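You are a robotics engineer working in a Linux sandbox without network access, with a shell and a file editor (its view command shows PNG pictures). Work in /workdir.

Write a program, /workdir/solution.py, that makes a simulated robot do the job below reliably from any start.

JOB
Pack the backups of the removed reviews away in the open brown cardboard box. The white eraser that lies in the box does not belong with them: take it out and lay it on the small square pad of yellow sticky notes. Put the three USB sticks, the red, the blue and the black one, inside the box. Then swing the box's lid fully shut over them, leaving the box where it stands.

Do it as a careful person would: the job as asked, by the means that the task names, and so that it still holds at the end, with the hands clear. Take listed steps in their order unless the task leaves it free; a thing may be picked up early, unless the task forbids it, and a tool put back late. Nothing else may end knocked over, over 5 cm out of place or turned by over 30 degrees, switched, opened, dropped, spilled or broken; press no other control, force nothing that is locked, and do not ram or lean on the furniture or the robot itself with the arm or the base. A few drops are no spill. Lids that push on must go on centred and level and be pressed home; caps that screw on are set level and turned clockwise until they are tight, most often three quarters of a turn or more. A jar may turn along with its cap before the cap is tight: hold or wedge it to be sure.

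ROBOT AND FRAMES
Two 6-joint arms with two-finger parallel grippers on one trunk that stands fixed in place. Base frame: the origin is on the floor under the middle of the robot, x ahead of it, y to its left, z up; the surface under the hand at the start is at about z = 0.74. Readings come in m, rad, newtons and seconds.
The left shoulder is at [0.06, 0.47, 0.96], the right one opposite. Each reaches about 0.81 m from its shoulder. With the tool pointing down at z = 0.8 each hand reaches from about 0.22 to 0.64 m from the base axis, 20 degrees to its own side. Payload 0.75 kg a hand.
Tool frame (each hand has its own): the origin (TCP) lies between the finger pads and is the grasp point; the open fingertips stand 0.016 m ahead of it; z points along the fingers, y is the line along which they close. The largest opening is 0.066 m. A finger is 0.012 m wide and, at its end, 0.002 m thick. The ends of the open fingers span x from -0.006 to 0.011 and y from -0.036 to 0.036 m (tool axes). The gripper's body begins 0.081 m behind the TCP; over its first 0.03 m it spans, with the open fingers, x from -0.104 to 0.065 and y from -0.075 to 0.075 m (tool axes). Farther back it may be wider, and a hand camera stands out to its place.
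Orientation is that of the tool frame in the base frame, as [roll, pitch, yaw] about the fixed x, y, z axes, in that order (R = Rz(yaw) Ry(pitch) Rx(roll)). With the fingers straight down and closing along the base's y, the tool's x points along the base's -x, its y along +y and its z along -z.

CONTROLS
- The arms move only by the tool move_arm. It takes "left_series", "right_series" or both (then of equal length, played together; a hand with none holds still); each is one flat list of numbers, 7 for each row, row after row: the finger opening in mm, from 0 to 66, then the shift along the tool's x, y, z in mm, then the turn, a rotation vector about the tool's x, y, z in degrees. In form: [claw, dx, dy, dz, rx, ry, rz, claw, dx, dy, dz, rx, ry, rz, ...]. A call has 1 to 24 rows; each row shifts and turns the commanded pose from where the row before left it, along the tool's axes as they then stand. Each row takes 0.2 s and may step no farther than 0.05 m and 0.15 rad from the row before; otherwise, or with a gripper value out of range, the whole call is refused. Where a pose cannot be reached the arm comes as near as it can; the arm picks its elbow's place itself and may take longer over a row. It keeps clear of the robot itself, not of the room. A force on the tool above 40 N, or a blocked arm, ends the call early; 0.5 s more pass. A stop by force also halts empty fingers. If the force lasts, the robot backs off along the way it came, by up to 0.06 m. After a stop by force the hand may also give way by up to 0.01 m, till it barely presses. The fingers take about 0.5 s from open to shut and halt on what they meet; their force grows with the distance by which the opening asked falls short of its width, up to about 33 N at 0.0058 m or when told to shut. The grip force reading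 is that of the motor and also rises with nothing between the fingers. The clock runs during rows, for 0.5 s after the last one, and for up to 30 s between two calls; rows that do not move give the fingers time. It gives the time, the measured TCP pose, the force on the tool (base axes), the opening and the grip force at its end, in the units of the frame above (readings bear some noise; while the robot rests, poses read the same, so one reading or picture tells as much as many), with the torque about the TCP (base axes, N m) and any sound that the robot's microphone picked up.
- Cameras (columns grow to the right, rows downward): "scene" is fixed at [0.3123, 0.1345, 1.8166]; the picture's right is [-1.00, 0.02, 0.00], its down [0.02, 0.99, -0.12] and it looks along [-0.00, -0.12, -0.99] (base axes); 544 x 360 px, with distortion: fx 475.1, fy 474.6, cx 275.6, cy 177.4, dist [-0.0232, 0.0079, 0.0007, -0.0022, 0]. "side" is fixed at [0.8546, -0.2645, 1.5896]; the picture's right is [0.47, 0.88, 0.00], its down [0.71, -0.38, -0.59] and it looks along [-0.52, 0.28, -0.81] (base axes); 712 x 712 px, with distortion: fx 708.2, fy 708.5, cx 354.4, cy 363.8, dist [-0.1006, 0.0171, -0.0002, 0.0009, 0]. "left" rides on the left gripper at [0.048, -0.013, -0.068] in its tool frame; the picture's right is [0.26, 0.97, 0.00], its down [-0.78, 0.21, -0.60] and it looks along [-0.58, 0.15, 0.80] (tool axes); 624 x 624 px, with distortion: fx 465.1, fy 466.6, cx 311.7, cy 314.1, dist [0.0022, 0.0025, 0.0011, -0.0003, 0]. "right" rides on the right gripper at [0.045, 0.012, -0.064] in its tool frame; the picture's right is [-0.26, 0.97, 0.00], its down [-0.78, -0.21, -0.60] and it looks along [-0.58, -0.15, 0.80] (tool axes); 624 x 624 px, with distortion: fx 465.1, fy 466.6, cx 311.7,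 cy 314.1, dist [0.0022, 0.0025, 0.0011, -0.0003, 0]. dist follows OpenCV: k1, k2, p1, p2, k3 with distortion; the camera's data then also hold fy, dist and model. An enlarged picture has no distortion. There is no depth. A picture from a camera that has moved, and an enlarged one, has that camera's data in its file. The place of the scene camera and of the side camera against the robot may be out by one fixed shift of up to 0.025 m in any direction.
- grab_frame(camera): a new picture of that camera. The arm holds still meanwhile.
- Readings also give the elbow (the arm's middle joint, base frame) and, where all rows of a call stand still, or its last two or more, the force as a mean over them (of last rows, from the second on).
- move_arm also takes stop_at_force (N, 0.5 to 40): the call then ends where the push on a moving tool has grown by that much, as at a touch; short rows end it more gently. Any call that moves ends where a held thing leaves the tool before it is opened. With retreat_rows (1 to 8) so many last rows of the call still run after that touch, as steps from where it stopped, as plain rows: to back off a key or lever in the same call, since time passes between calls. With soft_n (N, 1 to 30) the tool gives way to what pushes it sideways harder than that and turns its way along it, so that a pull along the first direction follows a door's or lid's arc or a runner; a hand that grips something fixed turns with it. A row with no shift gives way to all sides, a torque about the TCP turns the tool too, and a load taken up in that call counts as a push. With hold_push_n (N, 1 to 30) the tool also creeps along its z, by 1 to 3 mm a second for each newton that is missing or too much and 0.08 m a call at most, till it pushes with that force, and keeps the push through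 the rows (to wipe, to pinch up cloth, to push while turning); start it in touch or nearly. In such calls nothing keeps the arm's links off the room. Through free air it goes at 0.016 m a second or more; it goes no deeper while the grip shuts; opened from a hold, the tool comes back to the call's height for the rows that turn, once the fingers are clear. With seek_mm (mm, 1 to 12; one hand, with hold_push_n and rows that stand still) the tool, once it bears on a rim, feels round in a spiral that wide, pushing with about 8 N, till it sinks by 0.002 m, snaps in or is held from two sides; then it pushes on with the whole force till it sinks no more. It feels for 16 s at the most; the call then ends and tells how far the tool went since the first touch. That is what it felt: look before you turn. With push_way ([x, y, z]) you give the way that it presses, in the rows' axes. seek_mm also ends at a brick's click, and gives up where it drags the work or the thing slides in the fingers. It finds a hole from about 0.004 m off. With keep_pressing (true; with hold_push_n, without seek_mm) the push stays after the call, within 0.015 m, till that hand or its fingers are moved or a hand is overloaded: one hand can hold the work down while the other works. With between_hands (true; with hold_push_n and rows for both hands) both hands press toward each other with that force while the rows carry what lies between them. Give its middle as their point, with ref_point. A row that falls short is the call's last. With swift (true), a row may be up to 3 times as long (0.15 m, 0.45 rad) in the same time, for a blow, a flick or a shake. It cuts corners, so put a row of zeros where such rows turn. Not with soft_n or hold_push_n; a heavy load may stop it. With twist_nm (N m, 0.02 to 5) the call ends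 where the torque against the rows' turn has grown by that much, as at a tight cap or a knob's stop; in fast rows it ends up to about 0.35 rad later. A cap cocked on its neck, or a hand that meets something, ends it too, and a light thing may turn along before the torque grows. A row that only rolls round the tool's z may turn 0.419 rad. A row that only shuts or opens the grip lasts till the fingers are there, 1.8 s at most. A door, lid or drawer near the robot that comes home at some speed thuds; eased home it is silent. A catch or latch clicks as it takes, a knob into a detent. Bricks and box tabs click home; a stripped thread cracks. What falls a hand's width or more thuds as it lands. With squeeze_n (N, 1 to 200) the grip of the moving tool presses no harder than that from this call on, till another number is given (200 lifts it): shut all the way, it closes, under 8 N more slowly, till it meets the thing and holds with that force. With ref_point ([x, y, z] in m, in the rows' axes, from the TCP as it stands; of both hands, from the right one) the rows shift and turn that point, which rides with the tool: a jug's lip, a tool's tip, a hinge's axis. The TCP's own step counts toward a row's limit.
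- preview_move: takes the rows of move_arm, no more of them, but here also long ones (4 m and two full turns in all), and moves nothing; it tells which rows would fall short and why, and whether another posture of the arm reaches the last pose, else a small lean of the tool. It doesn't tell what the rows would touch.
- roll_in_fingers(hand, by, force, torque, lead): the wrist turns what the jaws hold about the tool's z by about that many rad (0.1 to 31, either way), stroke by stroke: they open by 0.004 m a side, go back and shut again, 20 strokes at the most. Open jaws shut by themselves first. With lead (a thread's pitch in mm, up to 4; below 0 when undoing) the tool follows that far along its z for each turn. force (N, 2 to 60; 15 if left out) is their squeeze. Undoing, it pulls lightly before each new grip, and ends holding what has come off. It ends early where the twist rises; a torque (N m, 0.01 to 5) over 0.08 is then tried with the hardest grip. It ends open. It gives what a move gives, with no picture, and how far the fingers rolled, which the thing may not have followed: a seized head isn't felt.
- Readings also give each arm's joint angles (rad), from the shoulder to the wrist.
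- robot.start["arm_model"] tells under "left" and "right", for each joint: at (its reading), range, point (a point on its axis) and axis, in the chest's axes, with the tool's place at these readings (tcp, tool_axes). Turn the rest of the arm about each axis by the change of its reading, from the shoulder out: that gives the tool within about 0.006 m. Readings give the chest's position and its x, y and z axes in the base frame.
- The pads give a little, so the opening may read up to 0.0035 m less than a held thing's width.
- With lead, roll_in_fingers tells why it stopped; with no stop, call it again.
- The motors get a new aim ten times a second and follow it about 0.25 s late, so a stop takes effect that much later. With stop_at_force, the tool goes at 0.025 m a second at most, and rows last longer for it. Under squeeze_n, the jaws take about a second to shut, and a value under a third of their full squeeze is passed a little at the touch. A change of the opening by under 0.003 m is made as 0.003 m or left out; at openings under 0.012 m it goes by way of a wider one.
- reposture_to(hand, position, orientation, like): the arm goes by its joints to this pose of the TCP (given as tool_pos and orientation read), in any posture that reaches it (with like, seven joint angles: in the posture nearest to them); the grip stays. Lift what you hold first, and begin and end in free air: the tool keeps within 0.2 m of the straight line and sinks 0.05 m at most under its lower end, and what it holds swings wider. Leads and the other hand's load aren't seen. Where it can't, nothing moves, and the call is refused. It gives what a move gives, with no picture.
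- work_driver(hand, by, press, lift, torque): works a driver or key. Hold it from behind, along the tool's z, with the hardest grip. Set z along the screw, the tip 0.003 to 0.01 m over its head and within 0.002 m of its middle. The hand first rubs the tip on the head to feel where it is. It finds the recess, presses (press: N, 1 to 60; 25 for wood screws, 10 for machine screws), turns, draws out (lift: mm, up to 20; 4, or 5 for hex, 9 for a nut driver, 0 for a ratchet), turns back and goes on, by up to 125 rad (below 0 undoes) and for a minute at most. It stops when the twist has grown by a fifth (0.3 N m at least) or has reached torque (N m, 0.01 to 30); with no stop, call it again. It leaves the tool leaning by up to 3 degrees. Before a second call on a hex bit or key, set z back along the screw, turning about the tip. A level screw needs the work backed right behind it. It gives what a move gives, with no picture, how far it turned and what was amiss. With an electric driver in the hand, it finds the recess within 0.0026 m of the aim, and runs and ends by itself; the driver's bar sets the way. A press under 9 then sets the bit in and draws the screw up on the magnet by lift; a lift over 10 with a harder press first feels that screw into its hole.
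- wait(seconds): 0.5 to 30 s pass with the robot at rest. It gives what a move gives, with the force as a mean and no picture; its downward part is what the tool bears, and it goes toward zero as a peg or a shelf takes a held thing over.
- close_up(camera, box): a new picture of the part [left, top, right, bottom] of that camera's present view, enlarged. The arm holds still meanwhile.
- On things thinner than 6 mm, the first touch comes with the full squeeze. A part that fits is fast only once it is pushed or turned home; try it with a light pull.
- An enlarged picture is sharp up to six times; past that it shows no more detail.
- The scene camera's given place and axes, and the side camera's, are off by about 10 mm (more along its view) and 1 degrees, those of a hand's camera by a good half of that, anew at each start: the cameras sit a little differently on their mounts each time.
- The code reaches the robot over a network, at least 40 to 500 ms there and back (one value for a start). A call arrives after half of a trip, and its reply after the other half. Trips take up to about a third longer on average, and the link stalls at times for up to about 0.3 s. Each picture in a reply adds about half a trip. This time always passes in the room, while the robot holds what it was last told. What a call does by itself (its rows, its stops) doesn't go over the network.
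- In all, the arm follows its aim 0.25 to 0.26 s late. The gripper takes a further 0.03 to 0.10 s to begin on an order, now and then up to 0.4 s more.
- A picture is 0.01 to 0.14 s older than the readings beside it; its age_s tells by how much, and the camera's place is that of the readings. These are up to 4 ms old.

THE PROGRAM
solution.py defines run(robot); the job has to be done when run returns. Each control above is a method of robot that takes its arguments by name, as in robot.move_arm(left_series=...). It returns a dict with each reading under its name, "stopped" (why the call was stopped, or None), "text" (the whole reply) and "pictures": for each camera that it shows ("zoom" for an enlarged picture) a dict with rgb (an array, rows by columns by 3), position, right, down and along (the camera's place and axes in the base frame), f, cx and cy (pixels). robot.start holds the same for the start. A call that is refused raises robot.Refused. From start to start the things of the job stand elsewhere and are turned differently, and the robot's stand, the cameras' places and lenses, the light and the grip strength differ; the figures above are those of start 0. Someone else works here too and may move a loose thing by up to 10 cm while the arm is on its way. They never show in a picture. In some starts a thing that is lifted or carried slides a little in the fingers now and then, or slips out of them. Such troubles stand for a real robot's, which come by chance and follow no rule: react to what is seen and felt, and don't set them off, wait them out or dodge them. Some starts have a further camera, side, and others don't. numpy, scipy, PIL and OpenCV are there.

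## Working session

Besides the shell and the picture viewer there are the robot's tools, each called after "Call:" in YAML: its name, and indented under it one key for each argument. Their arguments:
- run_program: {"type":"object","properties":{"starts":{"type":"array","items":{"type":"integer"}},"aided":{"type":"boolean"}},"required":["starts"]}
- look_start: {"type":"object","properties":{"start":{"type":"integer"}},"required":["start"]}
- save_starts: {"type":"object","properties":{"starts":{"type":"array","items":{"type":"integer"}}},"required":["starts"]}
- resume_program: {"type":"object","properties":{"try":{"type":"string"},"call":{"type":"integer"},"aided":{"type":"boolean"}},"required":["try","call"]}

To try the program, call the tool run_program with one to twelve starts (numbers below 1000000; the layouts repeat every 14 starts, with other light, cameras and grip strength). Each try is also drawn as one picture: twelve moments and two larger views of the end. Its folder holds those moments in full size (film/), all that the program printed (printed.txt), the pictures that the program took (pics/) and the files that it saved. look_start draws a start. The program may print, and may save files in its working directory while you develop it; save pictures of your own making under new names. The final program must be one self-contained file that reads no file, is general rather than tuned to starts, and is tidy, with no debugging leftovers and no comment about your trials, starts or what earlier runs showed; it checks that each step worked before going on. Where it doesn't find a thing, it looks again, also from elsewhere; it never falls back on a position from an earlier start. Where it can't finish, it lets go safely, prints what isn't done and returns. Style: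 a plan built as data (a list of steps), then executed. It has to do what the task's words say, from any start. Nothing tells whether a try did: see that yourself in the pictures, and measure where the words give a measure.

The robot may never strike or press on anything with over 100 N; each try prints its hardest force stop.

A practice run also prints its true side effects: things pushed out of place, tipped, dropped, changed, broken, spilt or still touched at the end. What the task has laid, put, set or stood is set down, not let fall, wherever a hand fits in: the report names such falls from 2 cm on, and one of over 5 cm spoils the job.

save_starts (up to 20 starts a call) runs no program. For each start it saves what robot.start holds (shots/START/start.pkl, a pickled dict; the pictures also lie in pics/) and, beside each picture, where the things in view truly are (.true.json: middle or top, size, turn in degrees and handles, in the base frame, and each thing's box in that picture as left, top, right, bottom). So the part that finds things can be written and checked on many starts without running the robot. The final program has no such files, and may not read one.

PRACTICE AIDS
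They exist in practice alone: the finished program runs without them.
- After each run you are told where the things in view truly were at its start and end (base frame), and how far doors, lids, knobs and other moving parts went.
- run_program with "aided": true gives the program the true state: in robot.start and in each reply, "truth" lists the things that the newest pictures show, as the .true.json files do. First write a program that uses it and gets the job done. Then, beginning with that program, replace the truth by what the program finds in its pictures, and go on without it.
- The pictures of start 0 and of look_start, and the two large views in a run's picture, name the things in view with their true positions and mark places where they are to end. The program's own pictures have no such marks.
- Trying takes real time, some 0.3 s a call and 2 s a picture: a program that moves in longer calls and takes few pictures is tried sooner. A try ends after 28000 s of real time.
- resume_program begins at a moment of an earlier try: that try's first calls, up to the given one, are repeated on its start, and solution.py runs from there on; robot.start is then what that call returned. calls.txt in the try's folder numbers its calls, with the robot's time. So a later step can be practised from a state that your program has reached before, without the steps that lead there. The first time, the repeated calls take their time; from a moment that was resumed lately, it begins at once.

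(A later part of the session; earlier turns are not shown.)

```bash
cd /workdir && cat src/40_plan.py
```

```text
# ---------------------------------------------------------------- clearance

def skin(corners, spacing):
    """Points over the surface of a block with eight corners, given in mm or as cuboid() orders them."""
    block = np.reshape(corners, (2, 2, 2, 3))
    counts = [2 + int(length(np.diff(block, axis=k)).max() / spacing) for k in range(3)]
    grid = np.stack(np.meshgrid(*[np.linspace(0, 1, n) for n in counts], indexing="ij"), -1).reshape(-1, 3)
    grid = grid[((grid == 0) | (grid == 1)).any(1)]
    return np.einsum("ni,nj,nk,ijkc->nc", *np.stack([1 - grid.T, grid.T], -1), block)


def taper(front, back, spacing):
    """The skin between two rectangles, each (x0, x1, y0, y1, z) in mm."""
    corners = [(x, y, end[4]) for end in (front, back) for x in end[:2] for y in end[2:4]]
    return skin(np.array(corners) / 1000, spacing)


FINGER = np.vstack([taper((-1.2, 8.8, 0.2, 1.7, 16), (-21, 20, 6, 26, -40), 0.009),
                    taper((-24, 24, 6, 27, -47), (-28, 28, 6, 28, -56), 0.015),
                    taper((-21, 21, 6, 27, -64), (-21, 21, 6, 27, -75), 0.025)])
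GRIPPER = np.vstack([taper((-19, 19, -76, 76, -75), (-27, 27, -76, 76, -98), 0.012),
                     taper((-40, 40, -20, 20, -95), (-30, 30, -24, 24, -135), 0.018),
                     taper((-106, -50, -27, 27, -90), (-106, -35, -27, 27, -145), 0.018)])
WRIST_LINK = taper((-30, 30, -32, 32, 70), (-20, 20, -32, 32, -20), 0.018)
FOREARM = np.vstack([taper((-25, 25, -32, 32, 15), (-25, 25, -32, 32, -110), 0.018),
                     taper((-18, 18, -18, 18, -120), (-18, 18, -18, 18, -280), 0.019)])
PLATFORM = ((-0.3, -0.7, 0.70), (0.205, 0.7, 0.865))


def block_distance(points, low, high):
    """Signed distance of points from a block along the axes."""
    low, high = np.float32(low), np.float32(high)
    x, y, z = (np.abs(points[..., k] - (low[k] + high[k]) / 2) - (high[k] - low[k]) / 2 for k in range(3))
    outside = np.sqrt(np.maximum(x, 0) ** 2 + np.maximum(y, 0) ** 2 + np.maximum(z, 0) ** 2)
    return outside + np.minimum(np.maximum(np.maximum(x, y), z), 0)


def wall_distance(points, inside):
    """Signed distance from the box's walls for points in its frame; beyond the walls all counts as solid."""
    if not inside:
        return block_distance(points, *upright(SIZE["box"]))
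    flat = np.minimum(*(SIZE["box"][k] / 2 - WALL - np.abs(points[..., k]) for k in range(2)))
    above = points[..., 2] - SIZE["box"][2]
    return np.hypot(np.maximum(flat, 0), np.maximum(above, 0)) + np.minimum(np.maximum(flat, above), 0)


def full_size(name):
    """A thing's size, with room for a stick's plug at either end."""
    return np.array(SIZE[name]) + (2 * PLUG * (name in STICKS), 0, 0)


def seen_from(frame, points):
    return apply(np.float32(inverse(frame)), points)


def arm_hull(world, hand, q):
    """Corners of blocks that hold the gripper and the forearm."""
    fore, _, tool = world.links(hand, q)
    return np.vstack([apply(tool, cuboid((-0.12, -0.09, -0.22), (0.08, 0.09, -0.06))),
                      apply(tool, cuboid((-0.04, -0.07, -0.06), (0.04, 0.07, 0.03))),
                      apply(fore, cuboid((-0.05, -0.05, -0.35), (0.05, 0.05, 0.04)))])


class Room:
    """Measures how near one arm, and what it holds, comes to the things round it."""

    def __init__(self, world, hand, held=None, grip=None, ignore=(), inside=None):
        self.world, self.hand, self.inside = world, hand, inside
        self.lid = np.array(LID)
        if inside is not None:
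            self.lid[int(inside), 2] = 0.03 if inside else -0.03
        lens = world.mount[hand] @ pose((0, 0, -0.012))
        self.gripper = np.vstack([GRIPPER, apply(lens, skin(cuboid([-0.009] * 3, [0.009] * 3), 0.012))])
        self.load = np.zeros((0, 3)) if held is None else apply(grip, skin(cuboid(*upright(full_size(held))), 0.012))
        others = [name for name in ("eraser", "pad") + STICKS if name in world and name != held and name not in ignore]
        self.things = [(name, world.frame(name)) for name in others]

    def points(self, q, opening, load=None):
        """Points of the load and fingers, and of the rest of the arm."""
        fore, palm, tool = map(np.float32, self.world.links(self.hand, q))
        finger = FINGER + np.multiply.outer(np.asarray(opening) / 2, (0, 1, 0))[..., None, :]
        near = [apply(tool, np.float32(part)) for part in (self.load if load is None else load, finger, finger * (1, -1, 1))]
        far = [apply(frame, np.float32(part)) for frame, part in ((tool, self.gripper), (palm, WRIST_LINK), (fore, FOREARM))]
        return np.concatenate(near, -2), np.concatenate(far, -2)

    def gaps(self, q, opening, load=None):
        """The least distances from the box's walls, its lid, the furniture and the small things."""
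        near, far = self.points(q, opening, load)
        both, box = np.concatenate([near, far], -2), self.world.frame("box")
        walls = wall_distance(seen_from(box, both), self.inside).min(-1)
        local = seen_from(box @ lid_frame(self.world["box"][3]), both)
        cover = np.minimum(block_distance(local, *self.lid), block_distance(local, *FLAP)).min(-1)
        furniture = np.minimum(far[..., 2].min(-1) - DESK - 0.02, block_distance(both[..., ::3, :], *PLATFORM).min(-1))
        things = np.ones(walls.shape)
        for name, frame in self.things:
            low, high = upright(full_size(name))
            if (length(near[..., 0, :] - frame[:3, 3]) < 0.15).any():
                things = np.minimum(things, block_distance(seen_from(frame, near), low - 0.05 * UP, high).min(-1))
        return np.stack([walls, cover, furniture, things], -1)

    def height(self, q, opening):
        """How high the lowest point of fingers and load is over the desk."""
        return self.points(q, opening)[0][..., 2].min(-1) - DESK


def crowding(gap):
    """The cost of coming so near to something."""
    return np.exp(-np.maximum(gap, 0) / 0.004) * 10 + np.exp(-np.maximum(gap, 0) / 0.015) * 2 + np.maximum(-gap, 0) * 4000


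def awkwardness(world, hand, q):
    """The cost of postures: barred beyond the joints' range, and worse with a straight elbow, which feels forces badly."""
    return 400 * world.strain(hand, q) + 10 * np.maximum(0.9 - q[..., 2], 0) ** 2


def minimise(cost, low, high, quick, start=None):
    """Searches a box of parameters by differential evolution.  quick is a cheap part of the cost, to sift by."""
    random = np.random.default_rng(0)
    low, high = np.array(low, float), np.array(high, float)
    if start is None:
        pool = random.uniform(low, high, (8000, len(low)))
        pool = pool[np.argsort(quick(pool) + random.uniform(0, 40, 8000))[:500]]
    else:
        pool = np.clip(start + random.normal(0, 0.03, (30, len(low))) * (high - low) * (np.arange(30) > 0)[:, None], low, high)
    costs = cost(pool)
    for count in np.linspace(70, 20, 70).astype(int)[0 if start is None else 55:]:
        order = np.argsort(costs)[:count]
        pool, costs = pool[order], costs[order]
        leader, one, other = (pool[random.integers(n, size=count)] for n in (count // 4, count, count))
        young = pool + random.uniform(0.4, 0.9, (count, 1)) * (leader - pool + one - other) * (random.random(pool.shape) < 0.85)
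        young = np.where(young < low, (pool + low) / 2, np.where(young > high, (pool + high) / 2, young))
        hopeful = np.flatnonzero(quick(young) < costs)
        if len(hopeful):
            young_costs = cost(young[hopeful])
            better = young_costs < costs[hopeful]
            pool[hopeful[better]], costs[hopeful[better]] = young[hopeful[better]], young_costs[better]
    return pool[costs.argmin()], costs.min()


def plan_path(room, begin, end, opening):
    """Joint angles from begin to end, by way of up to two corners, clear of things, low, and with a load over the desk."""
    world, hand, random = room.world, room.hand, np.random.default_rng(1)
    ends, loaded = np.stack([begin, end]), len(room.load) > 0
    tools = world.links(hand, ends)[2]
    at_ends = np.minimum(room.gaps(ends, opening).min(-1), room.height(ends, opening) - 0.03)

    def badness(corners):
        legs = []
        for a, b in zip(corners, corners[1:]):
            legs.append(np.linspace(a, b, 2 + int(np.abs((b - a) * (0.6, 0.6, 0.35, 0.2, 0.2, 0.08)).sum() / 0.02)))
        q = np.vstack(legs)
        tool = world.links(hand, q)[2]
        way = np.r_[0, np.cumsum(length(np.diff(apply(tool, [(0, 0, 0), (-0.08, 0, -0.1)]), axis=0)).max(-1))]
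        wanted = np.minimum(0.035, np.minimum(at_ends[0] + 0.25 * way, at_ends[1] + 0.25 * (way[-1] - way)) - 0.003)
        gap = np.minimum(room.gaps(q, opening).min(-1), room.height(q, opening) - 0.03)
        short = np.maximum(wanted - gap, 0).max()
        exposed = np.maximum(tool[:, 2, 3].max() - DESK - 0.15, 0) + 4 * loaded * np.maximum(0.33 - tool[:, 0, 3], 0).mean()
        return 60 * short + way[-1] + 0.05 * len(corners) + exposed, short

    def corner(share):
        tool = world.links(hand, begin + share * (end - begin))[2]
        inward = world.chain[hand].shoulder[:2] - tool[:2, 3]
        offset = np.r_[inward / length(inward) * random.uniform(0, 0.09) + random.normal(0, 0.03, 2), 0]
        offset[2] = random.uniform(min(tools[:, 2, 3].min(), DESK + 0.2), DESK + 0.33) - tool[2, 3]
        return world.joints(hand, moved(tool, offset))

    best = [begin, end]
    cost, short = badness(best)
    for trial in range(600):
        if short <= 0 and (len(best) == 2 or trial > 90) or short < 0.006 and trial > 250:
            break
        if trial % 2 and trial > 40 and len(best) > 2:
            middle = [q + random.normal(0, 0.05, 6) for q in best[1:-1]]
        else:
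            middle = [corner(share) for share in ([random.random()] if random.random() < 0.4 else random.uniform((0, 0.7), (0.3, 1)))]
        if max(world.strain(hand, q) for q in middle) == 0:
            trial_cost, trial_short = badness([begin, *middle, end])
            if trial_cost < cost:
                best, cost, short = [begin, *middle, end], trial_cost, trial_short
    LOG("path", len(best), "short %.4f" % short, "trials", trial)  #DEV
    return best[1:]


def pointing_down(yaw, lean=(0.0, 0.0)):
    """Tool rotations with the fingers down and the wrist leaning toward the base's x and y by lean."""
    lean = np.asarray(lean, float)
    tilt = np.stack([-lean[..., 1], lean[..., 0], np.zeros(lean.shape[:-1])], -1)
    return turn(tilt) @ about(2, yaw) @ about(1, np.pi)


def plan_view(world, hand, points, distance, roll=None, lowest=DESK + 0.28):
    """Joint angles at which the hand's camera sees the points from above, clear of the fingers."""
    middle, mount = np.mean(points, axis=0), world.mount[hand]
    room = Room(world, hand) if "box" in world else None

    def joints(p):
        rotation = pointing_down(p[:, 0], p[:, 1:3])
        ray = np.c_[p[:, 3:5], np.ones(len(p))]
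        aim = apply(mount, ray / length(ray)[:, None] * p[:, 5:6] * distance)
        return world.joints(hand, pose(middle - (rotation @ aim[..., None])[..., 0], rotation))

    def quick(p):
        q = joints(p)
        tool = world.links(hand, q)[2]
        seen = apply(inverse(tool @ mount), points)
        x, y = np.moveaxis(seen[..., :2] / np.maximum(seen[..., 2:], 0.01), -1, 0)
        outside = np.maximum(np.maximum(np.abs(x), np.abs(y)) - 0.58, 0) + np.maximum(np.minimum(np.abs(x) - 0.2, y + 0.28), 0)
        sight = tool[:, :3, 3] + tool[:, :3, :3] @ mount[:3, 3] - middle
        return (awkwardness(world, hand, q) / 4 + 30 * outside.mean(-1) + 200 * np.maximum(lowest - tool[:, 2, 3], 0)
                + 100 * np.maximum(0.24 - tool[:, 0, 3], 0) + 6 * (length(sight[:, :2]) / length(sight)) ** 2
                + 2 * length(p[:, 1:3]) ** 2 + 3 * (p[:, 5] - 1) ** 2 + 3 * np.abs(q[:, 5] - (roll or 0)) * (0.1 if roll is None else 1))

    def cost(p):
        return quick(p) + (crowding(room.gaps(joints(p), 0.066).min(-1) - 0.03) if room and lowest < DESK + 0.27 else 0)

    return joints(minimise(cost, (-np.pi, -0.6, -0.6, -0.3, -0.5, 0.8), (np.pi, 0.6, 0.6, 0.3, 0.1, 1.6), quick)[0][None])[0]



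APPROACH = np.array([0.0, 0.2, 0.55, 1.0])    # shares of the way up from a grip or a set-down that are checked


def fingertips(opening):
    """The outer corners of the two fingertips, in the tool frame."""
    return TIP + cuboid((-0.005, -1), (0.005, 1))[:, [0, 1, 1]] * np.stack(
        np.broadcast_arrays(1, np.asarray(opening) / 2 + 0.002, 0), -1)[..., None, :]


def column(world, hand, tool, offset):
    """Joint angles along the straight way from the tool's poses to those shifted by offset."""
    return world.joints(hand, moved(tool[:, None], APPROACH[:, None] * offset[:, None]))


def hold(along, pitch, height=0.002):
    """A thing's pose in the tool frame, gripped so far along it with the fingers so much pitched."""
    tip = np.stack(np.broadcast_arrays(along, 0, height + 0.005 * np.abs(np.sin(pitch))), -1)
    return pose(TIP) @ inverse(pose(tip, about(1, np.pi + pitch)))


class Stance:
    """A tool pose at a thing's level, and the straight way up from it."""

    tool = offset = rise = None

    def above(self, height):
        return moved(self.tool, self.offset * height / self.rise)


class Grasp(Stance):
    """The best way for a hand to take a thing: tool pose, opening, way up, and the thing's pose in the hand."""

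    def __init__(self, world, hand, name, pitch=None, start=None):
        frame, size = world.frame(name), SIZE[name]
        room = Room(world, hand, ignore=[name], inside=world.in_box(world[name]))
        rise = self.rise = 0.095 if room.inside else 0.07
        self.pitch, self.yaw = pitch, world[name][2]
        if start is not None:
            self.yaw = start.yaw + wrap(self.yaw - start.yaw, np.pi)
            frame = pose(frame[:3, 3], about(2, self.yaw))

        def unpack(p):
            side, along, across, skew, tilt, roll, spare = p[:, :7].T
            height = (size[1] + spare + 0.004) / 2 * np.abs(np.sin(roll))
            grip = hold(along, tilt, height)
            tool = frame @ pose(np.outer(across, (0, 1, 0)), about(2, np.pi * (side > 0)))
            tool = tool @ pose(np.c_[along, 0 * along, height], about(2, skew) @ about(0, roll))
            return tool @ pose(-np.c_[along, 0 * along, height]) @ inverse(grip), size[1] + spare, np.c_[p[:, 7:], 0 * side + rise], grip

        def quick(p):
            tool, _, offset, _ = unpack(p)
            _, along, across, skew, tilt, roll, spare = p[:, :7].T
            free = (spare - size[1] * (1 / np.cos(skew) - 1)) / 2 - np.abs(across) - 0.005 * np.abs(np.sin(skew))
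            sideways = np.abs(np.einsum("nk,nk->n", offset, tool[:, :3, 1])) * size[2] / rise
            return (awkwardness(world, hand, column(world, hand, tool, offset)).max(-1) + 0.6 * crowding(free - sideways)
                    + (along / 0.012) ** 2 + (across / 0.008) ** 2 + (skew / 0.25) ** 2 + (roll * 0.012 / size[2] / 0.14) ** 2
                    + (tilt / 0.6) ** 2 + (0 if pitch is None else (tilt - pitch) ** 2 / 0.05) + (length(p[:, 7:]) / 0.05) ** 2)

        def cost(p):
            tool, opening, offset, _ = unpack(p)
            gaps = room.gaps(column(world, hand, tool, offset), opening[:, None]).min(1)
            return quick(p) + crowding(gaps) @ (1, 1, 1, 0.6)

        limit = np.array([1, 0.35 * size[0], 0.008, 0.33, 0.8, 0.3, 0.03, 0.06, 0.06])
        self.p, self.cost = minimise(cost, np.where(np.arange(9) == 6, 0.008, -limit), limit, quick, start and start.p)
        self.tool, self.opening, self.offset, self.grip = (part[0] for part in unpack(self.p[None]))
        self.gaps = room.gaps(column(world, hand, self.tool[None], self.offset[None]), self.opening).min(1)[0]  #DEV


class SetDown(Stance):
    """The best way to lay a held thing on the pad, in the box or on the desk for the other hand.

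    Without a grip, it also chooses how the fingers had best be pitched against the thing.
    """

    def __init__(self, world, hand, name, target, grip=None, start=None):
        size, room = SIZE[name], Room(world, hand, ignore=[name, target], inside=target == "box")
        body = skin(cuboid(*upright(full_size(name))), 0.018)
        self.opening = size[1] + 0.007
        if target == "box":
            frame, span, rise = world.frame("box") @ pose(FLOOR * UP), (0.055, 0.035), 0.095
            room.things += [(stick, world.frame("box") @ world.reserved[stick]) for stick, _ in room.things
                            if stick in world.reserved and not world.in_box(world[stick])]
        elif target == "pad":
            frame, span, rise = world.frame("pad") @ pose(SIZE["pad"][2] * UP), (0.004, 0.004), 0.06
        else:
            frame, span, rise = pose((0.44, 0.0, DESK)), (0.085, 0.25), 0.06
        helper = world.chain[other_hand(hand)].shoulder

        def unpack(p):
            held = hold(0.0, p[:, 7]) if grip is None else np.broadcast_to(grip, (len(p), 4, 4))
            tool = frame @ pose(p[:, :3] * (1, 1, 0), about(2, p[:, 2]) @ about(1, p[:, 3]) @ about(0, p[:, 4])) @ inverse(held)
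            lowest = np.minimum(apply(tool @ held, cuboid(*upright(size)))[..., 2].min(-1),
                                apply(tool, fingertips(size[1]))[..., 2].min(-1))
            return moved(tool, np.outer(frame[2, 3] - lowest, UP)), np.c_[p[:, 5:7], 0 * lowest + rise], held

        def preference(p):
            """The middle of the pad or the box; on the desk a place near the other hand."""
            if target != "desk":
                return length(p[:, :2] / span) ** 2 * (1 if target == "pad" else 0.2)
            point = apply(frame, p[:, :3] * (1, 1, 0))
            toward = (helper - point)[:, :2]
            cramped = np.maximum(0.08 - block_distance(seen_from(world.frame("box"), point), *upright(SIZE["box"])), 0)
            return (40 * np.maximum(length(toward) - 0.55, 0) + (cramped / 0.02) ** 2
                    + 2 * np.sin(p[:, 2] - np.arctan2(toward[:, 1], toward[:, 0])) ** 2)

        def quick(p):
            tool, offset, _ = unpack(p)
            return (awkwardness(world, hand, column(world, hand, tool, offset)).max(-1) + preference(p)
                    + (length(p[:, 3:5]) / 0.17) ** 2 + (length(p[:, 5:7]) / 0.05) ** 2 + (p[:, 7] / 0.5) ** 2)

        def gaps(p):
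            tool, offset, held = unpack(p)
            return room.gaps(column(world, hand, tool, offset), self.opening, apply(held, body)[:, None]).min(1)

        weights, limit = (1, 1, 1, 0.3 if room.inside else 2), np.array([*span, 4.0, 0.4, 0.4, 0.05, 0.05, 0.7 * (grip is None)])
        self.p, self.cost = minimise(lambda p: quick(p) + crowding(gaps(p)) @ weights, -limit, limit, quick, start)
        self.tool, self.offset, held = (part[0] for part in unpack(self.p[None]))
        self.place, self.pitch, self.rise = self.tool @ held, self.p[7], rise
        self.gaps = gaps(self.p[None])[0]  #DEV


def keep_room(world):
    """Shares out the box's floor among the sticks, so that the first ones leave room for the last."""
    world.reserved = {}
    for name in 2 * [name for name in STICKS[::-1] if name in world]:
        nearest = nearest_hand(world[name])
        down = SetDown(world, nearest, name, "box")
        if down.cost > 12:
            down = min(down, SetDown(world, other_hand(nearest), name, "box"), key=lambda down: down.cost)
        world.reserved[name] = inverse(world.frame("box")) @ down.place


def plan_route(world, name, target, hands):
    """Chooses the hand, its grasp and where it takes the thing: to the target, or to the desk for the other hand."""
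    options, hands = [], sorted(hands, key=lambda hand: hand != nearest_hand(world[name]))

    def route(hand, place):
        grasp = Grasp(world, hand, name, SetDown(world, hand, name, place).pitch)
        return grasp, SetDown(world, hand, name, place, grasp.grip)

    def reaches(hand, thing):
        return length(world[thing][:2] - world.chain[hand].shoulder[:2]) < 0.78

    for hand in hands:
        if reaches(hand, name) and reaches(hand, target):
            grasp, down = route(hand, target)
            options.append((grasp.cost + down.cost, hand, grasp, target))
            LOG("route", hand, "%.1f %.1f" % (grasp.cost, down.cost), grasp.gaps, down.gaps)  #DEV
            if down.cost < 8 and grasp.cost < 14:
                return options[-1][1:]
    for hand in hands if len(hands) > 1 else ():
        if reaches(hand, name) and reaches(other_hand(hand), target):
            grasp, down = route(hand, "desk")
            if grasp.cost + down.cost + 6 < min([np.inf] + [option[0] for option in options]):
                after = world.copy()
                after.lay(name, down.place)
                second = Grasp(after, other_hand(hand), name).cost + SetDown(after, other_hand(hand), name, target).cost
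                options.append((grasp.cost + down.cost + second + 2, hand, grasp, "desk"))
                LOG("relay", hand, "%.1f %.1f %.1f" % (grasp.cost, down.cost, second), after[name])  #DEV
    if not options:
        raise Failed(f"the {name} or the {target} is out of reach")
    return min(options, key=lambda option: option[0])[1:]


class LidSweep:
    """The best way for the shut fingers to push the lid from behind along its arc: joint angles on the way."""

    def __init__(self, world, hand):
        self.hand, box, room, first = hand, world.frame("box"), Room(world, hand), max(world["box"][3], 0.15)
        fingers = np.vstack([FINGER, FINGER * (1, -1, 1)])
        fingers = fingers[fingers[:, 2] > -0.045]

        def tools(p, angles):
            lid = box @ lid_frame(angles)
            share = (angles / LID_OPEN)[:, None]
            lean = p[:, None, 3:5] * share + p[:, None, 5:7] * (1 - share)
            rotation = pointing_down(np.repeat(p[:, 2], len(angles)), lean.reshape(-1, 2)).reshape(len(p), -1, 3, 3)
            tip = apply(lid, np.c_[p[:, 0], -p[:, 1], 0 * p[:, 0]]).swapaxes(0, 1)
            tool = pose(tip, rotation) @ pose(-TIP)
            local = apply(np.float32(inverse(lid) @ tool), np.float32(fingers))
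            depth = np.where(local[..., 1] > LID[0][1] - 0.003, -local[..., 2], 0).max(-1)
            return moved(tool, depth[..., None] * lid[:, :3, 2]), depth

        def way(p, count):
            angles = np.linspace(first, 0, count)
            tool, depth = tools(p, angles)
            behind = moved(tool[:, :1], 0.022 * (box @ lid_frame(first))[:3, 2])
            poses = np.concatenate([behind, tool, moved(tool[:, -1:], 0.04 * UP)], 1)
            return world.joints(hand, poses), np.r_[first, angles, 0], depth

        def quick(p):
            q = world.joints(hand, pose(apply(box @ lid_frame(first), np.c_[p[:, 0], -p[:, 1], 0 * p[:, 0] + 0.03]),
                                        pointing_down(p[:, 2], p[:, 3:5])) @ pose(-TIP))
            return (400 * world.strain(hand, q) + (p[:, 0] / 0.04) ** 2 + ((p[:, 1] - 0.11) / 0.008) ** 2
                    + (length(p[:, 3:5]) / 0.6) ** 2 + (length(p[:, 5:7]) / 0.4) ** 2)

        def cost(p):
            q, angles, depth = way(p, 5)
            far = room.points(q, 0.0)[1]
            local = apply(np.float32(inverse(box @ lid_frame(angles))), far)
            gap = np.minimum(block_distance(local, *LID).min((1, 2)), block_distance(far, *PLATFORM).min((1, 2)))
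            return (quick(p) + awkwardness(world, hand, q).max(-1) + 10 * np.abs(np.diff(q, axis=1)).max((1, 2)) ** 2
                    + crowding(gap - 0.01) + (depth.max(-1) / 0.012) ** 2)

        self.p, self.cost = minimise(cost, (-0.06, 0.09, -np.pi, -0.9, -0.9, -0.7, -0.7), (0.06, 0.12, np.pi, 0.9, 0.9, 0.7, 0.7), quick)
        q = way(self.p[None], 2 + int(first / 0.16))[0][0]
        self.behind, self.arc, self.above = q[0], q[1:-1], q[-1]
        self.depth = way(self.p[None], 5)[2]  #DEV
```

```bash
cd /workdir && cat src/50_arm.py src/dev.py
```

```text
# ---------------------------------------------------------------- moving

class Stopped(Failed):
    """The robot ended a move early."""


class Arm:
    """Drives one arm along paths of joint angles, allowing for the friction and softness of its joints."""

    def __init__(self, robot, world, hand, arms):
        self.robot, self.world, self.hand, self.chain, self.arms = robot, world, hand, world.chain[hand], arms
        self.note(robot.start)
        self.aim, self.goal, self.opening = self.read, self.q, 0.066
        self.sense = np.zeros(6)    # the way each joint last moved, -1 to 1
        self.trim = np.zeros(6)     # what is added to the commands to cancel the joints' lasting errors

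    def note(self, reply):
        self.read = read_tool(reply, self.hand)
        self.q = self.chain.solve(self.read)
        self.width = reply[self.hand + "_gripper_width"]
        self.force = np.array(reply.get(self.hand + "_mean force", reply[self.hand + "_ft_force"]))  #DEV

    @property
    def tool(self):
        return self.world.true_tool(self.hand, self.read)

    def command(self, q):
        """The pose to ask for so that the joints come to rest at q.  The shoulder's drag and sag grow with the reach."""
        reach = self.chain.upper * np.sin(q[1]) + self.chain.fore * np.sin(q[1] + q[2])
        drag = np.array([0.003, 0.004 + 0.033 * reach, 0.006, 0.003, 0.004, 0.004])
        return self.chain.tool(q + drag * self.sense - (0, 0.027 * reach, 0, 0, 0, 0) + self.trim)

    def play(self, aims, still=0):
        """Sends the commanded poses as rows."""
        aims = list(aims)
        aims += [aims[-1] if aims else self.aim] * still
        for first in range(0, len(aims), 24):
            series = []
            for aim in aims[first:first + 24]:
                step = inverse(self.aim) @ aim
                series += [1000 * self.opening, *(1000 * step[:3, 3]), *np.degrees(rotation_vector(step[:3, :3]))]
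                self.aim = aim
            reply = self.robot.move_arm(**{self.hand + "_series": [float(value) for value in series]})
            self.note(reply)
            HOOK(self, reply)  #DEV
            if reply["stopped"]:
                for arm in self.arms.values():
                    arm.note(reply)
                    arm.aim = arm.read
                raise Stopped(reply["stopped"])

    def follow(self, path, pace=0.04, still=0):
        """Goes through the joint angles.  Near full reach friction alone can stop a move by force, so it goes on once."""
        try:
            self.sweep(path, pace, still)
        except Stopped as stop:
            if "force" not in str(stop) or self.q[2] > 0.9:
                raise
            passed = length(np.asarray(path) - self.q).argmin()
            self.sweep(path[min(passed + 1, len(path) - 1):], pace / 2, still)

    def sweep(self, path, pace, still):
        """Goes through the joint angles in one sweep that eases in and out, at most pace metres a row."""
        path = np.vstack([self.q, path])
        fine = np.vstack([np.linspace(a, b, 25)[1:] for a, b in zip(path, path[1:])])
        aims, before = [self.aim], self.q
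        for q in fine:
            self.sense = np.clip(self.sense + (q - before) / 0.002, -1, 1)
            aims.append(self.command(q))
            before = q
        aims = np.array(aims)
        steps = inverse(aims[:-1]) @ aims[1:]
        effort = np.maximum(length(steps[:, :3, 3]) / pace, length(rotation_vector(steps[:, :3, :3])) / min(4 * pace, 0.13))
        effort = np.r_[0, np.cumsum(effort + 1e-9)]
        rows = int(np.ceil(effort[-1] + 1.2 * min(effort[-1] / 2, 1)))
        speed = np.minimum(np.minimum(np.arange(rows) + 1, rows - np.arange(rows)) / 2, 1) if rows > 2 else np.ones(rows)
        places = np.interp(np.cumsum(speed) / speed.sum() * effort[-1], effort, np.arange(len(effort)))
        whole = np.minimum(places.astype(int), len(steps) - 1)
        self.goal = path[-1]
        self.play([between(aims[k], aims[k + 1], place - k) for k, place in zip(whole, places)], still)

    def miss(self):
        """How far the fingertips and the gripper's body are from where they should be."""
        marks = apply(self.chain.tool(np.stack([self.q, self.goal])), [TIP, (0, 0.07, -0.08), (0, -0.07, -0.08)])
        return marks[0] - marks[1]

    def settle(self, within=0.001):
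        """Corrects what is left of the error, in free air."""
        for _ in range(5):
            if length(self.miss()).max() < within:
                break
            error = self.goal - self.q
            agreed = np.sign(error) * self.sense > 0.5
            self.trim = np.clip(self.trim + np.clip(error, -0.02, 0.02) * np.where(agreed, 0.8, 0.3), -0.035, 0.035)
            self.follow([self.goal], still=1)
        LOG("settle", _, np.round(self.miss()[0] * 1000, 1), np.round(self.trim * 1000))  #DEV

    def line(self, tool, pace=0.02, still=1):
        """Takes the tool straight to a true pose."""
        poses = np.array([between(self.tool, tool, k / 4) for k in range(1, 5)])
        self.follow(self.world.joints(self.hand, poses), pace, still)

    def travel(self, q, room, pace=0.04):
        """Goes round what is in the way to these joint angles."""
        for corner in plan_path(room, self.q, q, max(self.opening, self.width)) if room else [q]:
            self.follow([corner], pace, corner is q)

    def descend(self, tool):
        """Goes straight down to a true pose in short stages, and no farther if the arm is held back."""
        begin = self.tool
        stages = int(np.ceil(length(tool[:3, 3] - begin[:3, 3]) / 0.028))
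        for stage in range(1, stages + 1):
            self.line(between(begin, tool, stage / stages), 0.012, 0)
            if self.miss()[0, 2] > 0.014:
                raise Failed("the hand was held back on its way down")

    def touch_down(self, tool, press=0.001):
        """Goes the last millimetres down till the tool is there or rests on something.  Returns the height left."""
        trim = self.trim.copy()
        self.line(moved(tool, -press * UP), 0.006)
        for _ in range(2):
            short = self.miss()[0, 2]
            LOG("touch", np.round(self.miss()[0] * 1000, 1), self.force)  #DEV
            if short < press + 0.0012:
                break
            self.trim += (self.goal - self.q) * min(1, 0.004 / short)
            self.follow([self.goal], still=1)
            if self.miss()[0, 2] > short - 0.0008:
                break
        LOG("down", np.round(self.miss()[0] * 1000, 1), self.force)  #DEV
        self.trim = trim
        return self.miss()[0, 2] - press

    def grip(self, opening, rows=3):
        """Sets the fingers' opening while the arm rests without pushing any way."""
        self.opening, self.sense = opening, np.zeros(6)
        for _ in range(3):
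            with contextlib.suppress(Stopped):
                return self.play([self.command(self.q)], rows - 1)

import pickle, time, copy
np.set_printoptions(precision=4, suppress=True, linewidth=200)
VERBOSE = [True]
CLOCK = [0.0]
def LOG(*a):
    if VERBOSE[0]:
        with open('log.txt', 'a') as f: print('[%.0f]' % CLOCK[0], *a, file=f)
TRUTH = {}
def HOOK(arm, reply):
    CLOCK[0] = reply['clock']
    MOVES.append((arm.hand, arm.chain.solve(arm.aim), arm.q, arm.goal, arm.sense, arm.trim.copy(), arm.force, reply['clock'], arm.width))
    if reply['stopped']: LOG('STOPPED', reply['stopped'])
    extra = [l for l in reply['text'].splitlines() if not l.startswith(('left', 'right', 'chest', 'clock', 'truth', 'stopped', 'stops so far'))]
    if extra: LOG('TEXT', extra)

VIEWS = []
def SHOW(job, view):
    VIEWS.append((view.camera, view.read, {h: (a.read, a.width) for h, a in job.arms.items()}, job.world.copy(), dict(job.load), CLOCK[0]))
def REPORT(job):
    W = job.world
    for n in W.slots:
        if n in ('scene', 'side'): continue
        LOG('   ', n, W[n][:6] if n in HANDS else np.r_[W[n][:2], np.degrees(W[n][2]), W[n][3]], 'sd', np.sqrt(np.diag(W.cov)[W.slots[n]])[:6])
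MOVES = []
def lid_truth(job):
    r = job.robot.grab_frame(camera='scene'); SHOW(job, View('scene', r['pictures']['scene']))
    t = r.get('truth', [])
    t = t.get('things', t) if isinstance(t, dict) else t
    return [(x.get('now'), x['centre'], x.get('yaw'), x.get('tilt')) for x in t if x['name'] in ('box lid', 'cardboard box')]
def SAVE():
    pickle.dump(MOVES, open('moves.pkl', 'wb'))
    pickle.dump([(c, r, a, w.__dict__ | {'chain': {h: c.__dict__ for h, c in w.chain.items()}}, l, t) for c, r, a, w, l, t in VIEWS], open('views.pkl', 'wb'))
if 'run' in globals():
    _run = run
    def run(robot):
        try: _run(robot)
        finally:
            SAVE()
```

```bash
cd /workdir && cat src/60_job.py; cat build.py sub.py pl.sh evv.py vw.py
```

```text
# ---------------------------------------------------------------- the job

SURVEY_ROLLS = np.radians([40, 110, -40, -110])
ANY_LID = np.radians([105, 80, 55, 30, 0])
SHUT = np.radians(2.5)


class Job:
    """The steps of the job.  Each one checks its result and raises Failed if it does not hold."""

    def __init__(self, robot):
        self.robot, self.world = robot, World(robot.start)
        self.arms = {}
        for hand in HANDS:
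            self.arms[hand] = Arm(robot, self.world, hand, self.arms)
        self.load = {}       # hand: the thing it holds and that thing's pose in the tool frame
        self.way_out = {}    # hand: the pose to go back up to from a tight place
        self.missing = {}    # thing: the point near which it was lost from sight
        self.parked, self.calibrated = set(), set()
        self.bound_for = None

    # ------------------------------------------------------------ looking

    def look(self, camera):
        """A new picture, with the robot's own parts and their load masked."""
        world = self.world
        view = View(camera, self.robot.grab_frame(camera=camera)["pictures"][camera], world.cast[camera])
        SHOW(self, view)  #DEV
        if camera not in HANDS:
            for hand, arm in self.arms.items():
                view.hide(apply(inverse(world.camera(view)), arm_hull(world, hand, arm.q)), 9)
            return view
        width, lens = self.arms[camera].width, inverse(world.mount[camera])
        if camera not in world.mounted and camera not in self.load:
            world.fit_mount(view, width)
        view.hide(apply(inverse(world.mount[camera]), finger_corners(width)), 7)
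        if camera in self.load:
            name, grip = self.load[camera]
            grip = fit_grip(view, name, lens, grip)
            self.load[camera] = name, grip
            view.hide(apply(lens @ grip, cuboid(*upright(full_size(name)))), 15)
        return view

    def view_from_above(self, hand, points, distance, roll=None):
        self.go(hand, plan_view(self.world, hand, points, distance, roll))
        return self.look(hand)

    def overview(self):
        """Pictures of the fixed cameras, with both arms out of the way."""
        self.park()
        return [self.look(camera) for camera in self.world.fixed]

    def find_box(self, lids):
        """Finds the box afresh, from the fixed cameras and a hand above it."""
        world, fixed = self.world, self.overview()
        world.forget("box")
        spots = [spot for spot in map(world.brown_spot, fixed) if spot is not None]
        spots += [np.array([0.42, y, DESK + 0.08]) for y in (0.05, 0.25, -0.2)]
        for spot, roll in itertools.product(spots, (0.7, -0.7)):
            view = self.view_from_above(nearest_hand(spot + 0.08), spot + cuboid([-0.08] * 3, [0.08] * 3), 0.4, roll)
            for state in world.box_guesses([view] + fixed, lids):
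                kept = world.copy()
                world.begin("box", state, (0.05, 0.05, 0.15, 0.06 if len(lids) == 1 else 0.2))
                if world.fuse_box(view, 100) and (sum(world.fuse_box(other, 60) for other in fixed) or roll < 0):
                    return fixed
                world.restore(kept)
        raise Failed("the box was not found")

    def calibrate(self, hand):
        """Views the box with the wrist turned several ways, which pins down the arm's errors."""
        if hand in self.calibrated:
            return
        world, agreed = self.world, 0
        for roll in SURVEY_ROLLS:
            view = self.view_from_above(hand, world.corners("box"), 0.36, roll)
            agreed += world.fuse_box(view, 90)
        if agreed < 2 or hand not in world.mounted:
            world.forget("box")
            raise Failed(f"the {hand} hand's pictures do not agree with the box")
        self.calibrated.add(hand)

    def check_box(self, view, lid_play=0.02):
        """Takes the box in again, allowing for a nudge.  Raises Failed if the picture shows it elsewhere."""
        self.world.loosen("box", (0.002, 0.002, 0.02, lid_play))
        fused, misfit = self.world.fuse_box(view), self.world.box_misfit(view)
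        LOG("check box", view.camera, fused, "misfit %.3f" % misfit)  #DEV
        if misfit > (0.25 if fused else 0.12):
            raise BoxMoved("the box or its lid is not where it was")
        return fused

    def confirm(self, view, name):
        """Finds a thing anew in a picture.  Returns how far it lies from where it was, or None if it is not seen."""
        world, before = self.world, self.world[name]
        kept = world.copy()
        world.loosen(name, (0.004, 0.004, 0.06, 0))
        if not world.fuse(view, name):
            world.restore(kept)
            if not world.spot(view, name, before):
                return None
        return length(world[name][:2] - before[:2])

    def lose(self, name, point=None):
        self.missing[name] = self.world[name] if point is None else point
        self.world.forget(name)

    def locate(self, name):
        """Unless its place is known, looks for a thing: where it was lost, over the whole desk, then part by part."""
        world, last = self.world, self.missing.get(name)
        if "box" not in world:
            self.find_box(ANY_LID)
        if name in world:
            return
        for view in self.overview():
            if view.camera == "scene":
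                self.check_box(view)
            if world.spot(view, name, last):
                return
        places = list(apply(world.frame("box"), [(0, 0, 0), (0, 0.19, 0), (0, -0.14, 0), (0.16, 0, 0), (-0.16, 0, 0)]))
        places += [np.array([x, y, DESK]) for x in (0.34, 0.54) for y in (0.22, -0.18, 0.42, -0.38)]
        if last is not None:
            places = sorted(places + [np.r_[last[:2], DESK]], key=lambda place: length(place[:2] - last[:2]))
        for place in places:
            hand = nearest_hand(place + 0.08)
            self.calibrate(hand)
            if world.spot(self.view_from_above(hand, place + cuboid((-0.08, -0.08, 0), (0.08, 0.08, 0.01)), 0.33), name, last):
                return
        raise Failed(f"the {name} was not found")

    def lies_on(self, name, target):
        if target == "box":
            return self.world.in_box(self.world[name], 0.005)
        return length(self.world[name][:2] - self.world[target][:2]) < 0.012

    # ------------------------------------------------------------ moving

    def travel(self, hand, q):
        room = Room(self.world, hand, *self.load.get(hand, ())) if "box" in self.world else None
        self.arms[hand].travel(q, room)

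    def go(self, hand, q):
        """Takes a hand to these joint angles, once the other one is out of the way."""
        self.park([other_hand(hand)])
        self.parked.discard(hand)
        self.travel(hand, q)

    def park(self, hands=HANDS):
        for hand in hands:
            if hand not in self.parked:
                side = np.sign(self.world.chain[hand].shoulder[1])
                self.travel(hand, self.world.joints(hand, pose((0.27, 0.47 * side, 1.08), pointing_down(0.0))))
                self.parked.add(hand)

    def come_up(self, hand):
        """Leaves a tight place by the way the hand came in."""
        if hand in self.way_out:
            self.arms[hand].line(self.way_out[hand], 0.015)
            del self.way_out[hand]

    def pick(self, hand, name, grasp):
        """Comes down on a thing in stages, looking again at each, then grips and lifts it."""
        world, arm = self.world, self.arms[hand]
        arm.opening = grasp.opening
        self.go(hand, world.joints(hand, grasp.above(grasp.rise)))
        for height in (0.03, SIZE[name][2] + 0.003):
            view = self.look(hand)
            if hand not in self.way_out:
                self.check_box(view)
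            strayed = self.confirm(view, name)
            LOG("strayed", strayed)  #DEV
            if strayed is None:
                self.lose(name)
                raise Failed(f"the {name} is not under the hand")
            if strayed > 0.015:
                raise Failed(f"the {name} lies {strayed:.2f} m from where it was")
            grasp = Grasp(world, hand, name, grasp.pitch, grasp)
            arm.opening = grasp.opening
            if hand not in self.way_out:
                arm.line(grasp.above(grasp.rise))
                arm.settle(0.003)
            self.way_out[hand] = grasp.above(grasp.rise)
            arm.descend(grasp.above(height))
            arm.settle()
        if arm.touch_down(grasp.tool) > SIZE[name][2]:
            raise Failed(f"the fingers were stopped above the {name}")
        arm.grip(0.0)
        LOG("gripped", arm.width)  #DEV
        if min(abs(arm.width + 0.001 - side) for side in SIZE[name][1:]) > 0.0025:
            width = arm.width
            arm.grip(max(grasp.opening, width + 0.006))
            raise Failed(f"the fingers closed to {1000 * width:.0f} mm on the {name}")
        self.load[hand] = name, grasp.grip
        self.come_up(hand)
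        self.check_hold(hand)
        self.look(hand)

    def check_hold(self, hand):
        """Raises Failed, and notes where it went, if the fingers have lost their load."""
        arm = self.arms[hand]
        if hand in self.load and arm.width < 0.005:
            name, _ = self.load.pop(hand)
            self.lose(name, arm.tool[:3, 3])
            raise Failed(f"the {name} slipped out of the fingers")

    def place(self, hand, target):
        """Carries the held thing over, looks at the target again, sets the thing down and looks where it lies."""
        world, arm, (name, grip) = self.world, self.arms[hand], self.load[hand]
        down = SetDown(world, hand, name, target, grip)
        LOG("down", down.p, down.gaps)  #DEV
        self.go(hand, world.joints(hand, down.above(down.rise)))
        self.check_hold(hand)
        view = self.look(hand)
        self.check_box(view)
        strayed = self.confirm(view, target) if target == "pad" else 0
        if strayed is None:
            self.lose(target)
        if strayed is None or strayed > 0.02:
            raise Failed(f"the {target} is not where it was")
        grip = self.load[hand][1]
        down = SetDown(world, hand, name, target, grip, down.p)
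        arm.line(down.above(down.rise))
        arm.settle(0.003)
        self.way_out[hand] = down.above(down.rise)
        arm.descend(down.above(0.016))
        arm.settle(0.0015)
        if arm.touch_down(down.tool) > 0.015:
            raise Failed(f"the {name} was stopped above the {target}")
        self.check_hold(hand)
        del self.load[hand]
        arm.grip(max(down.opening, arm.width + 0.007))
        world.lay(name, arm.tool @ grip)
        self.come_up(hand)
        arm.grip(0.04, 1)
        view = self.look(hand)
        self.check_box(view)
        strayed = self.confirm(view, name)
        LOG("laid", strayed)  #DEV
        if strayed is None:
            self.lose(name)
        if target == "pad":
            self.confirm(view, target)

    def recover(self):
        """After a failure: notes a lost load and brings the hands up into free air."""
        for hand, arm in self.arms.items():
            with contextlib.suppress(Failed, self.robot.Refused):
                arm.play([], 2)
                self.check_hold(hand)
            with contextlib.suppress(Failed, self.robot.Refused):
                self.come_up(hand)

    def let_go(self):
        """Gives up: lays down what a hand still holds and takes the hands away."""
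        for hand in list(self.load):
            with contextlib.suppress(Failed, self.robot.Refused):
                self.place(hand, "desk")
        self.recover()
        with contextlib.suppress(Failed, self.robot.Refused):
            self.park()

    # ------------------------------------------------------------ steps

    def survey(self):
        """Finds the box and the things, and the left arm's errors."""
        fixed = self.find_box([LID_OPEN])
        self.calibrate("left")
        for view, name in itertools.product(fixed, ("pad", "eraser") + STICKS):
            if name not in self.world:
                self.world.spot(view, name, self.world["box"] if name == "eraser" else None)
        REPORT(self)  #DEV

    def revisit(self, name):
        """Takes a close look at a thing from above."""
        self.locate(name)
        hand = nearest_hand(self.world[name] + 0.08)
        self.calibrate(hand)
        view = self.view_from_above(hand, self.world.corners(name)[:8], 0.3)
        if self.confirm(view, name) is None:
            self.lose(name)
            raise Failed(f"the {name} is not where it was")

    def share_out(self):
        keep_room(self.world)

    def put(self, name, target):
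        """Lays a thing on the pad or in the box, by way of the desk if no one hand reaches both."""
        world, hands = self.world, HANDS
        for _ in range(4):
            self.locate(target)
            if self.load:
                hand, place = next(iter(self.load)), self.bound_for
            else:
                self.locate(name)
                if self.lies_on(name, target):
                    return
                hand, grasp, place = plan_route(world, name, target, hands)
                if hand not in self.calibrated:
                    self.calibrate(hand)
                    grasp = Grasp(world, hand, name, grasp.pitch, grasp)
                LOG("put", name, hand, place, grasp.p, grasp.gaps)  #DEV
                self.bound_for = place
                self.pick(hand, name, grasp)
            self.place(hand, place)
            hands = HANDS if place == target else (other_hand(hand),)
        raise Failed(f"the {name} does not stay where it is laid")

    def inspect(self, goals):
        """Looks again at things that were put away, and puts right any that is no longer in its place."""
        for name, target in goals:
            self.locate(target)
        for target in {target for _, target in goals}:
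            hand = nearest_hand(self.world[target] + 0.08)
            self.calibrate(hand)
            view = self.view_from_above(hand, self.world.corners(target)[:8], 0.3)
            self.check_box(view)
            for name in [target] * (target != "box") + [name for name, place in goals if place == target]:
                if name in self.world and self.confirm(view, name) is None:
                    self.lose(name)
        for name, target in goals:
            self.put(name, target)

    def shut(self):
        """Pushes the lid over from behind, eases it home and looks whether it is shut."""
        world = self.world
        for press in (0.003, 0.008, 0.014):
            self.locate("box")
            sweep = min((LidSweep(world, hand) for hand in HANDS), key=lambda sweep: sweep.cost + 3 * (sweep.hand not in self.calibrated))
            hand, arm = sweep.hand, self.arms[sweep.hand]
            if hand not in self.calibrated:
                self.calibrate(hand)
                sweep = LidSweep(world, hand)
            LOG("lid", hand, sweep.cost, sweep.p)  #DEV
            arm.opening = 0.0
            self.go(hand, sweep.behind)
            self.check_box(self.look(hand))
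            arm.settle(0.003)
            self.way_out[hand] = world.links(hand, sweep.above)[2]
            world.set_lid(0.0)
            arm.follow(sweep.arc[:-1], 0.012)
            arm.follow(sweep.arc[-1:], 0.002)
            arm.touch_down(world.links(hand, sweep.arc[-1])[2], press)
            self.come_up(hand)
            arm.opening = 0.066
            if self.measure_lid(hand) < SHUT:
                return
        raise Failed(f"the lid stands {np.degrees(world['box'][3]):.0f} degrees open")

    def measure_lid(self, hand):
        world = self.world
        world.loosen("box", (0.003, 0.003, 0.03, 0.1))
        for roll in (0.7, -0.7):
            fused = world.fuse_box(self.view_from_above(hand, world.corners("box"), 0.3, roll), 40)
            LOG("lid", fused, np.degrees(world["box"][3]), np.degrees(np.sqrt(np.diag(world.cov)[world.slots["box"]][3])))  #DEV
        return world["box"][3]


class BoxMoved(Failed):
    """The box has to be found afresh."""


PACKED = tuple((name, "box") for name in STICKS)
PLAN = [
    ("find the box and the things", Job.survey, ()),
    ("look at the pad", Job.revisit, ("pad",)),
    ("lay the eraser on the pad", Job.put, ("eraser", "pad")),
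    ("choose the sticks' places in the box", Job.share_out, ()),
    ("put the red stick in the box", Job.put, ("red stick", "box")),
    ("put the blue stick in the box", Job.put, ("blue stick", "box")),
    ("put the black stick in the box", Job.put, ("black stick", "box")),
    ("see that the three sticks are in the box", Job.inspect, (PACKED,)),
    ("shut the lid", Job.shut, ()),
    ("see that the eraser is on the pad", Job.inspect, ((("eraser", "pad"),),)),
    ("take the hands clear", Job.park, ()),
]
ATTEMPTS = 7


def run(robot):
    job = Job(robot)
    for index, (text, step, arguments) in enumerate(PLAN):
        LOG("=====", text)  #DEV
        for _ in range(ATTEMPTS):
            try:
                step(job, *arguments)
                break
            except (Failed, robot.Refused) as problem:
                print(f"{text}: {problem}")
                LOG("PROBLEM", problem)  #DEV
                job.recover()
                if isinstance(problem, BoxMoved):
                    job.park()
                    job.world.forget("box")
        else:
            job.let_go()
            print("Not done: " + "; ".join(text for text, _, _ in PLAN[index:]))
            return
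    print("Done: the eraser is on the pad, the sticks are in the box and the lid is shut.")
import sys,glob,re
# usage: build.py dev|final [tail files...]   (dev keeps the lines that end in #DEV)
mode=sys.argv[1];tail=sys.argv[2:]
files=sorted(glob.glob('src/[1-5]0_*.py'))+(tail or sorted(glob.glob('src/[6-9]0_*.py')))
s=''.join(open(f).read() for f in files)
if mode=='final':s=''.join(l for l in s.splitlines(True) if not l.rstrip().endswith('#DEV'))
else:s+='\n'+open('src/dev.py').read()
open('solution.py' if mode!='lib' else 'lib.py','w').write(s)
def sub(f,pairs):
    s=open(f).read()
    for a,b in pairs:
        assert s.count(a)==1,(f,a,s.count(a))
        s=s.replace(a,b)
    open(f,'w').write(s)
def block(f,a,b,new):
    s=open(f).read();i=s.index(a);j=s.index(b,i+1) if b else len(s)
    open(f,'w').write(s[:i]+new+s[j:])
#!/bin/bash
# list picture call numbers of a run between times
python3 - "$@" <<'P'
from vw import *
D=load(sys.argv[1]);print(*[i for i in D if float(sys.argv[2])<=D[i][4]<=float(sys.argv[3]) and (len(sys.argv)<5 or D[i][0].camera in sys.argv[4:])])
P
# usage: evv.py out cols run:idx:name ...   picture with fit, and evidence
from vw import *
import lib
lib.VERBOSE[0]=False
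cache={};ims=[];S=int(os.environ.get('S',230))
for a in sys.argv[3:]:
    run,i,n=a.split(':');n={'k':'black stick','r':'red stick','b':'blue stick','e':'eraser','p':'pad'}[n]
    if run not in cache:cache[run]=load('runs/'+run)
    v,W,arms,ld,t=cache[run][int(i)];K=W.copy();held=False
    if v.camera in HANDS:
        M=inverse(W.mount[v.camera]);v.hide(apply(M,finger_corners(arms[v.camera][1])),7);held=v.camera in ld and ld[v.camera][0]==n
    if held:
        g=fit_grip(v,n,M,ld[v.camera][1]);u=v.project(apply(M@g,core(n)),ROUNDING[n]);ev=v.evidence(n)
    else:
        if n in K:K.loosen(n,(.004,.004,.06,0));K.fuse(v,n)
        elif not K.spot(v,n):print('not spotted',a);continue
        u=K.pixels(v,n);ev=K.evidence(v,n,K.in_box(K[n]))
    c=u.mean((0,1));r=extent(u)*.8;k=S/2/r;A=np.float32([[k,0,S/2-k*c[0]],[0,k,S/2-k*c[1]]])
    p=cv2.warpAffine(np.uint8(255*(v.rgb[:,:,::-1]/255)**.7),A,(S,S),flags=cv2.INTER_CUBIC);e=cv2.warpAffine(cv2.cvtColor(np.uint8(127.5+127*ev),cv2.COLOR_GRAY2BGR),A,(S,S))
    draw(e,(u-c)*k+S/2,(0,0,255));cv2.putText(p,a[-9:],(3,15),0,.5,(0,0,255));ims.append(np.vstack([p,e]))
cols=int(sys.argv[2])
while len(ims)%cols:ims.append(ims[0]*0)
cv2.imwrite(sys.argv[1],np.vstack([np.hstack(ims[i:i+cols]) for i in range(0,len(ims),cols)]))
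# usage: vw.py RUN out cols size idx...   (idx = call numbers of pictures; none = all)
from lib import *
import sys,glob,json,os
def load(run):
    V=pickle.load(open(run+'/views.pkl','rb'))
    if '009_' in run:V=[v for i,v in enumerate(V) if i==0 or not (v[0]==V[i-1][0] and np.array_equal(v[1],V[i-1][1]))]
    files=[f for f in sorted(glob.glob(run+'/pics/*.png')) if not os.path.basename(f).startswith('000') and 'zoom' not in f]
    st=pickle.load(open('shots/14/start.pkl','rb'));out={}
    for f,(cam,read,arms,wd,ld,t) in zip(files,V):
        assert cam in f,(cam,f)
        W=World.__new__(World);W.__dict__=dict(wd)
        if W.chain is None:W.chain={h:Chain(st,h) for h in HANDS}
        else:
            ch={}
            for h in HANDS:ch[h]=Chain.__new__(Chain);ch[h].__dict__=W.chain[h]
            W.chain=ch
        p=json.load(open(f[:-3]+'json'));p['rgb']=cv2.imread(f)[:,:,::-1].copy()
        v=View(cam,p,W.cast[cam]);v.rgb=p['rgb'];out[int(os.path.basename(f).split('_')[0])]=(v,W,arms,ld,t)
    return out
def draw(im,u,c):
    for p in u:
        if len(p)>8:
            cv2.polylines(im,[cv2.convexHull(np.int32(np.clip(p,-1e4,1e4)*16))],True,c,1,cv2.LINE_AA,4);continue
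        for i in range(8):
            for b in(1,2,4):
                if not i&b:cv2.line(im,tuple(np.int32(np.clip(p[i],-1e4,1e4)*16)),tuple(np.int32(np.clip(p[i+b],-1e4,1e4)*16)),c,1,cv2.LINE_AA,4)
if __name__=='__main__':
    D=load(sys.argv[1]);cols=int(sys.argv[3]);S=int(sys.argv[4]);ims=[]
    for i in ([int(a) for a in sys.argv[5:]] or D):
        v,W,arms,ld,t=D[i];k=S/v.size.max();im=cv2.resize(v.rgb[:,:,::-1],None,fx=k,fy=k,interpolation=cv2.INTER_AREA if k<1 else cv2.INTER_CUBIC)
        f=lambda u:(u+.5)*k-.5
        for n in SIZE:
            if n in W and n not in[l[0] for l in ld.values()]:
                if (apply(inverse(W.camera(v)),W.corners(n))[:,2]>0.01).all():draw(im,f(W.pixels(v,n)),(0,255,0) if n!='box' else (255,0,0))
        if v.camera in HANDS:
            M=inverse(W.mount[v.camera]);draw(im,f(v.project(apply(M,finger_corners(arms[v.camera][1])))),(0,0,255))
            if v.camera in ld:n,g=ld[v.camera][:2];draw(im,f(v.project(apply(M@g,core(n)),ROUNDING[n])),(255,0,255))
        cv2.putText(im,'%d %s %.0fs'%(i,v.camera,t),(5,20),0,.6,(0,0,255),2)
        ims.append(cv2.copyMakeBorder(im,0,S-im.shape[0],0,S-im.shape[1],0))
    while len(ims)%cols:ims.append(ims[0]*0)
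    cv2.imwrite(sys.argv[2],np.vstack([np.hstack(ims[i:i+cols]) for i in range(0,len(ims),cols)]))
```

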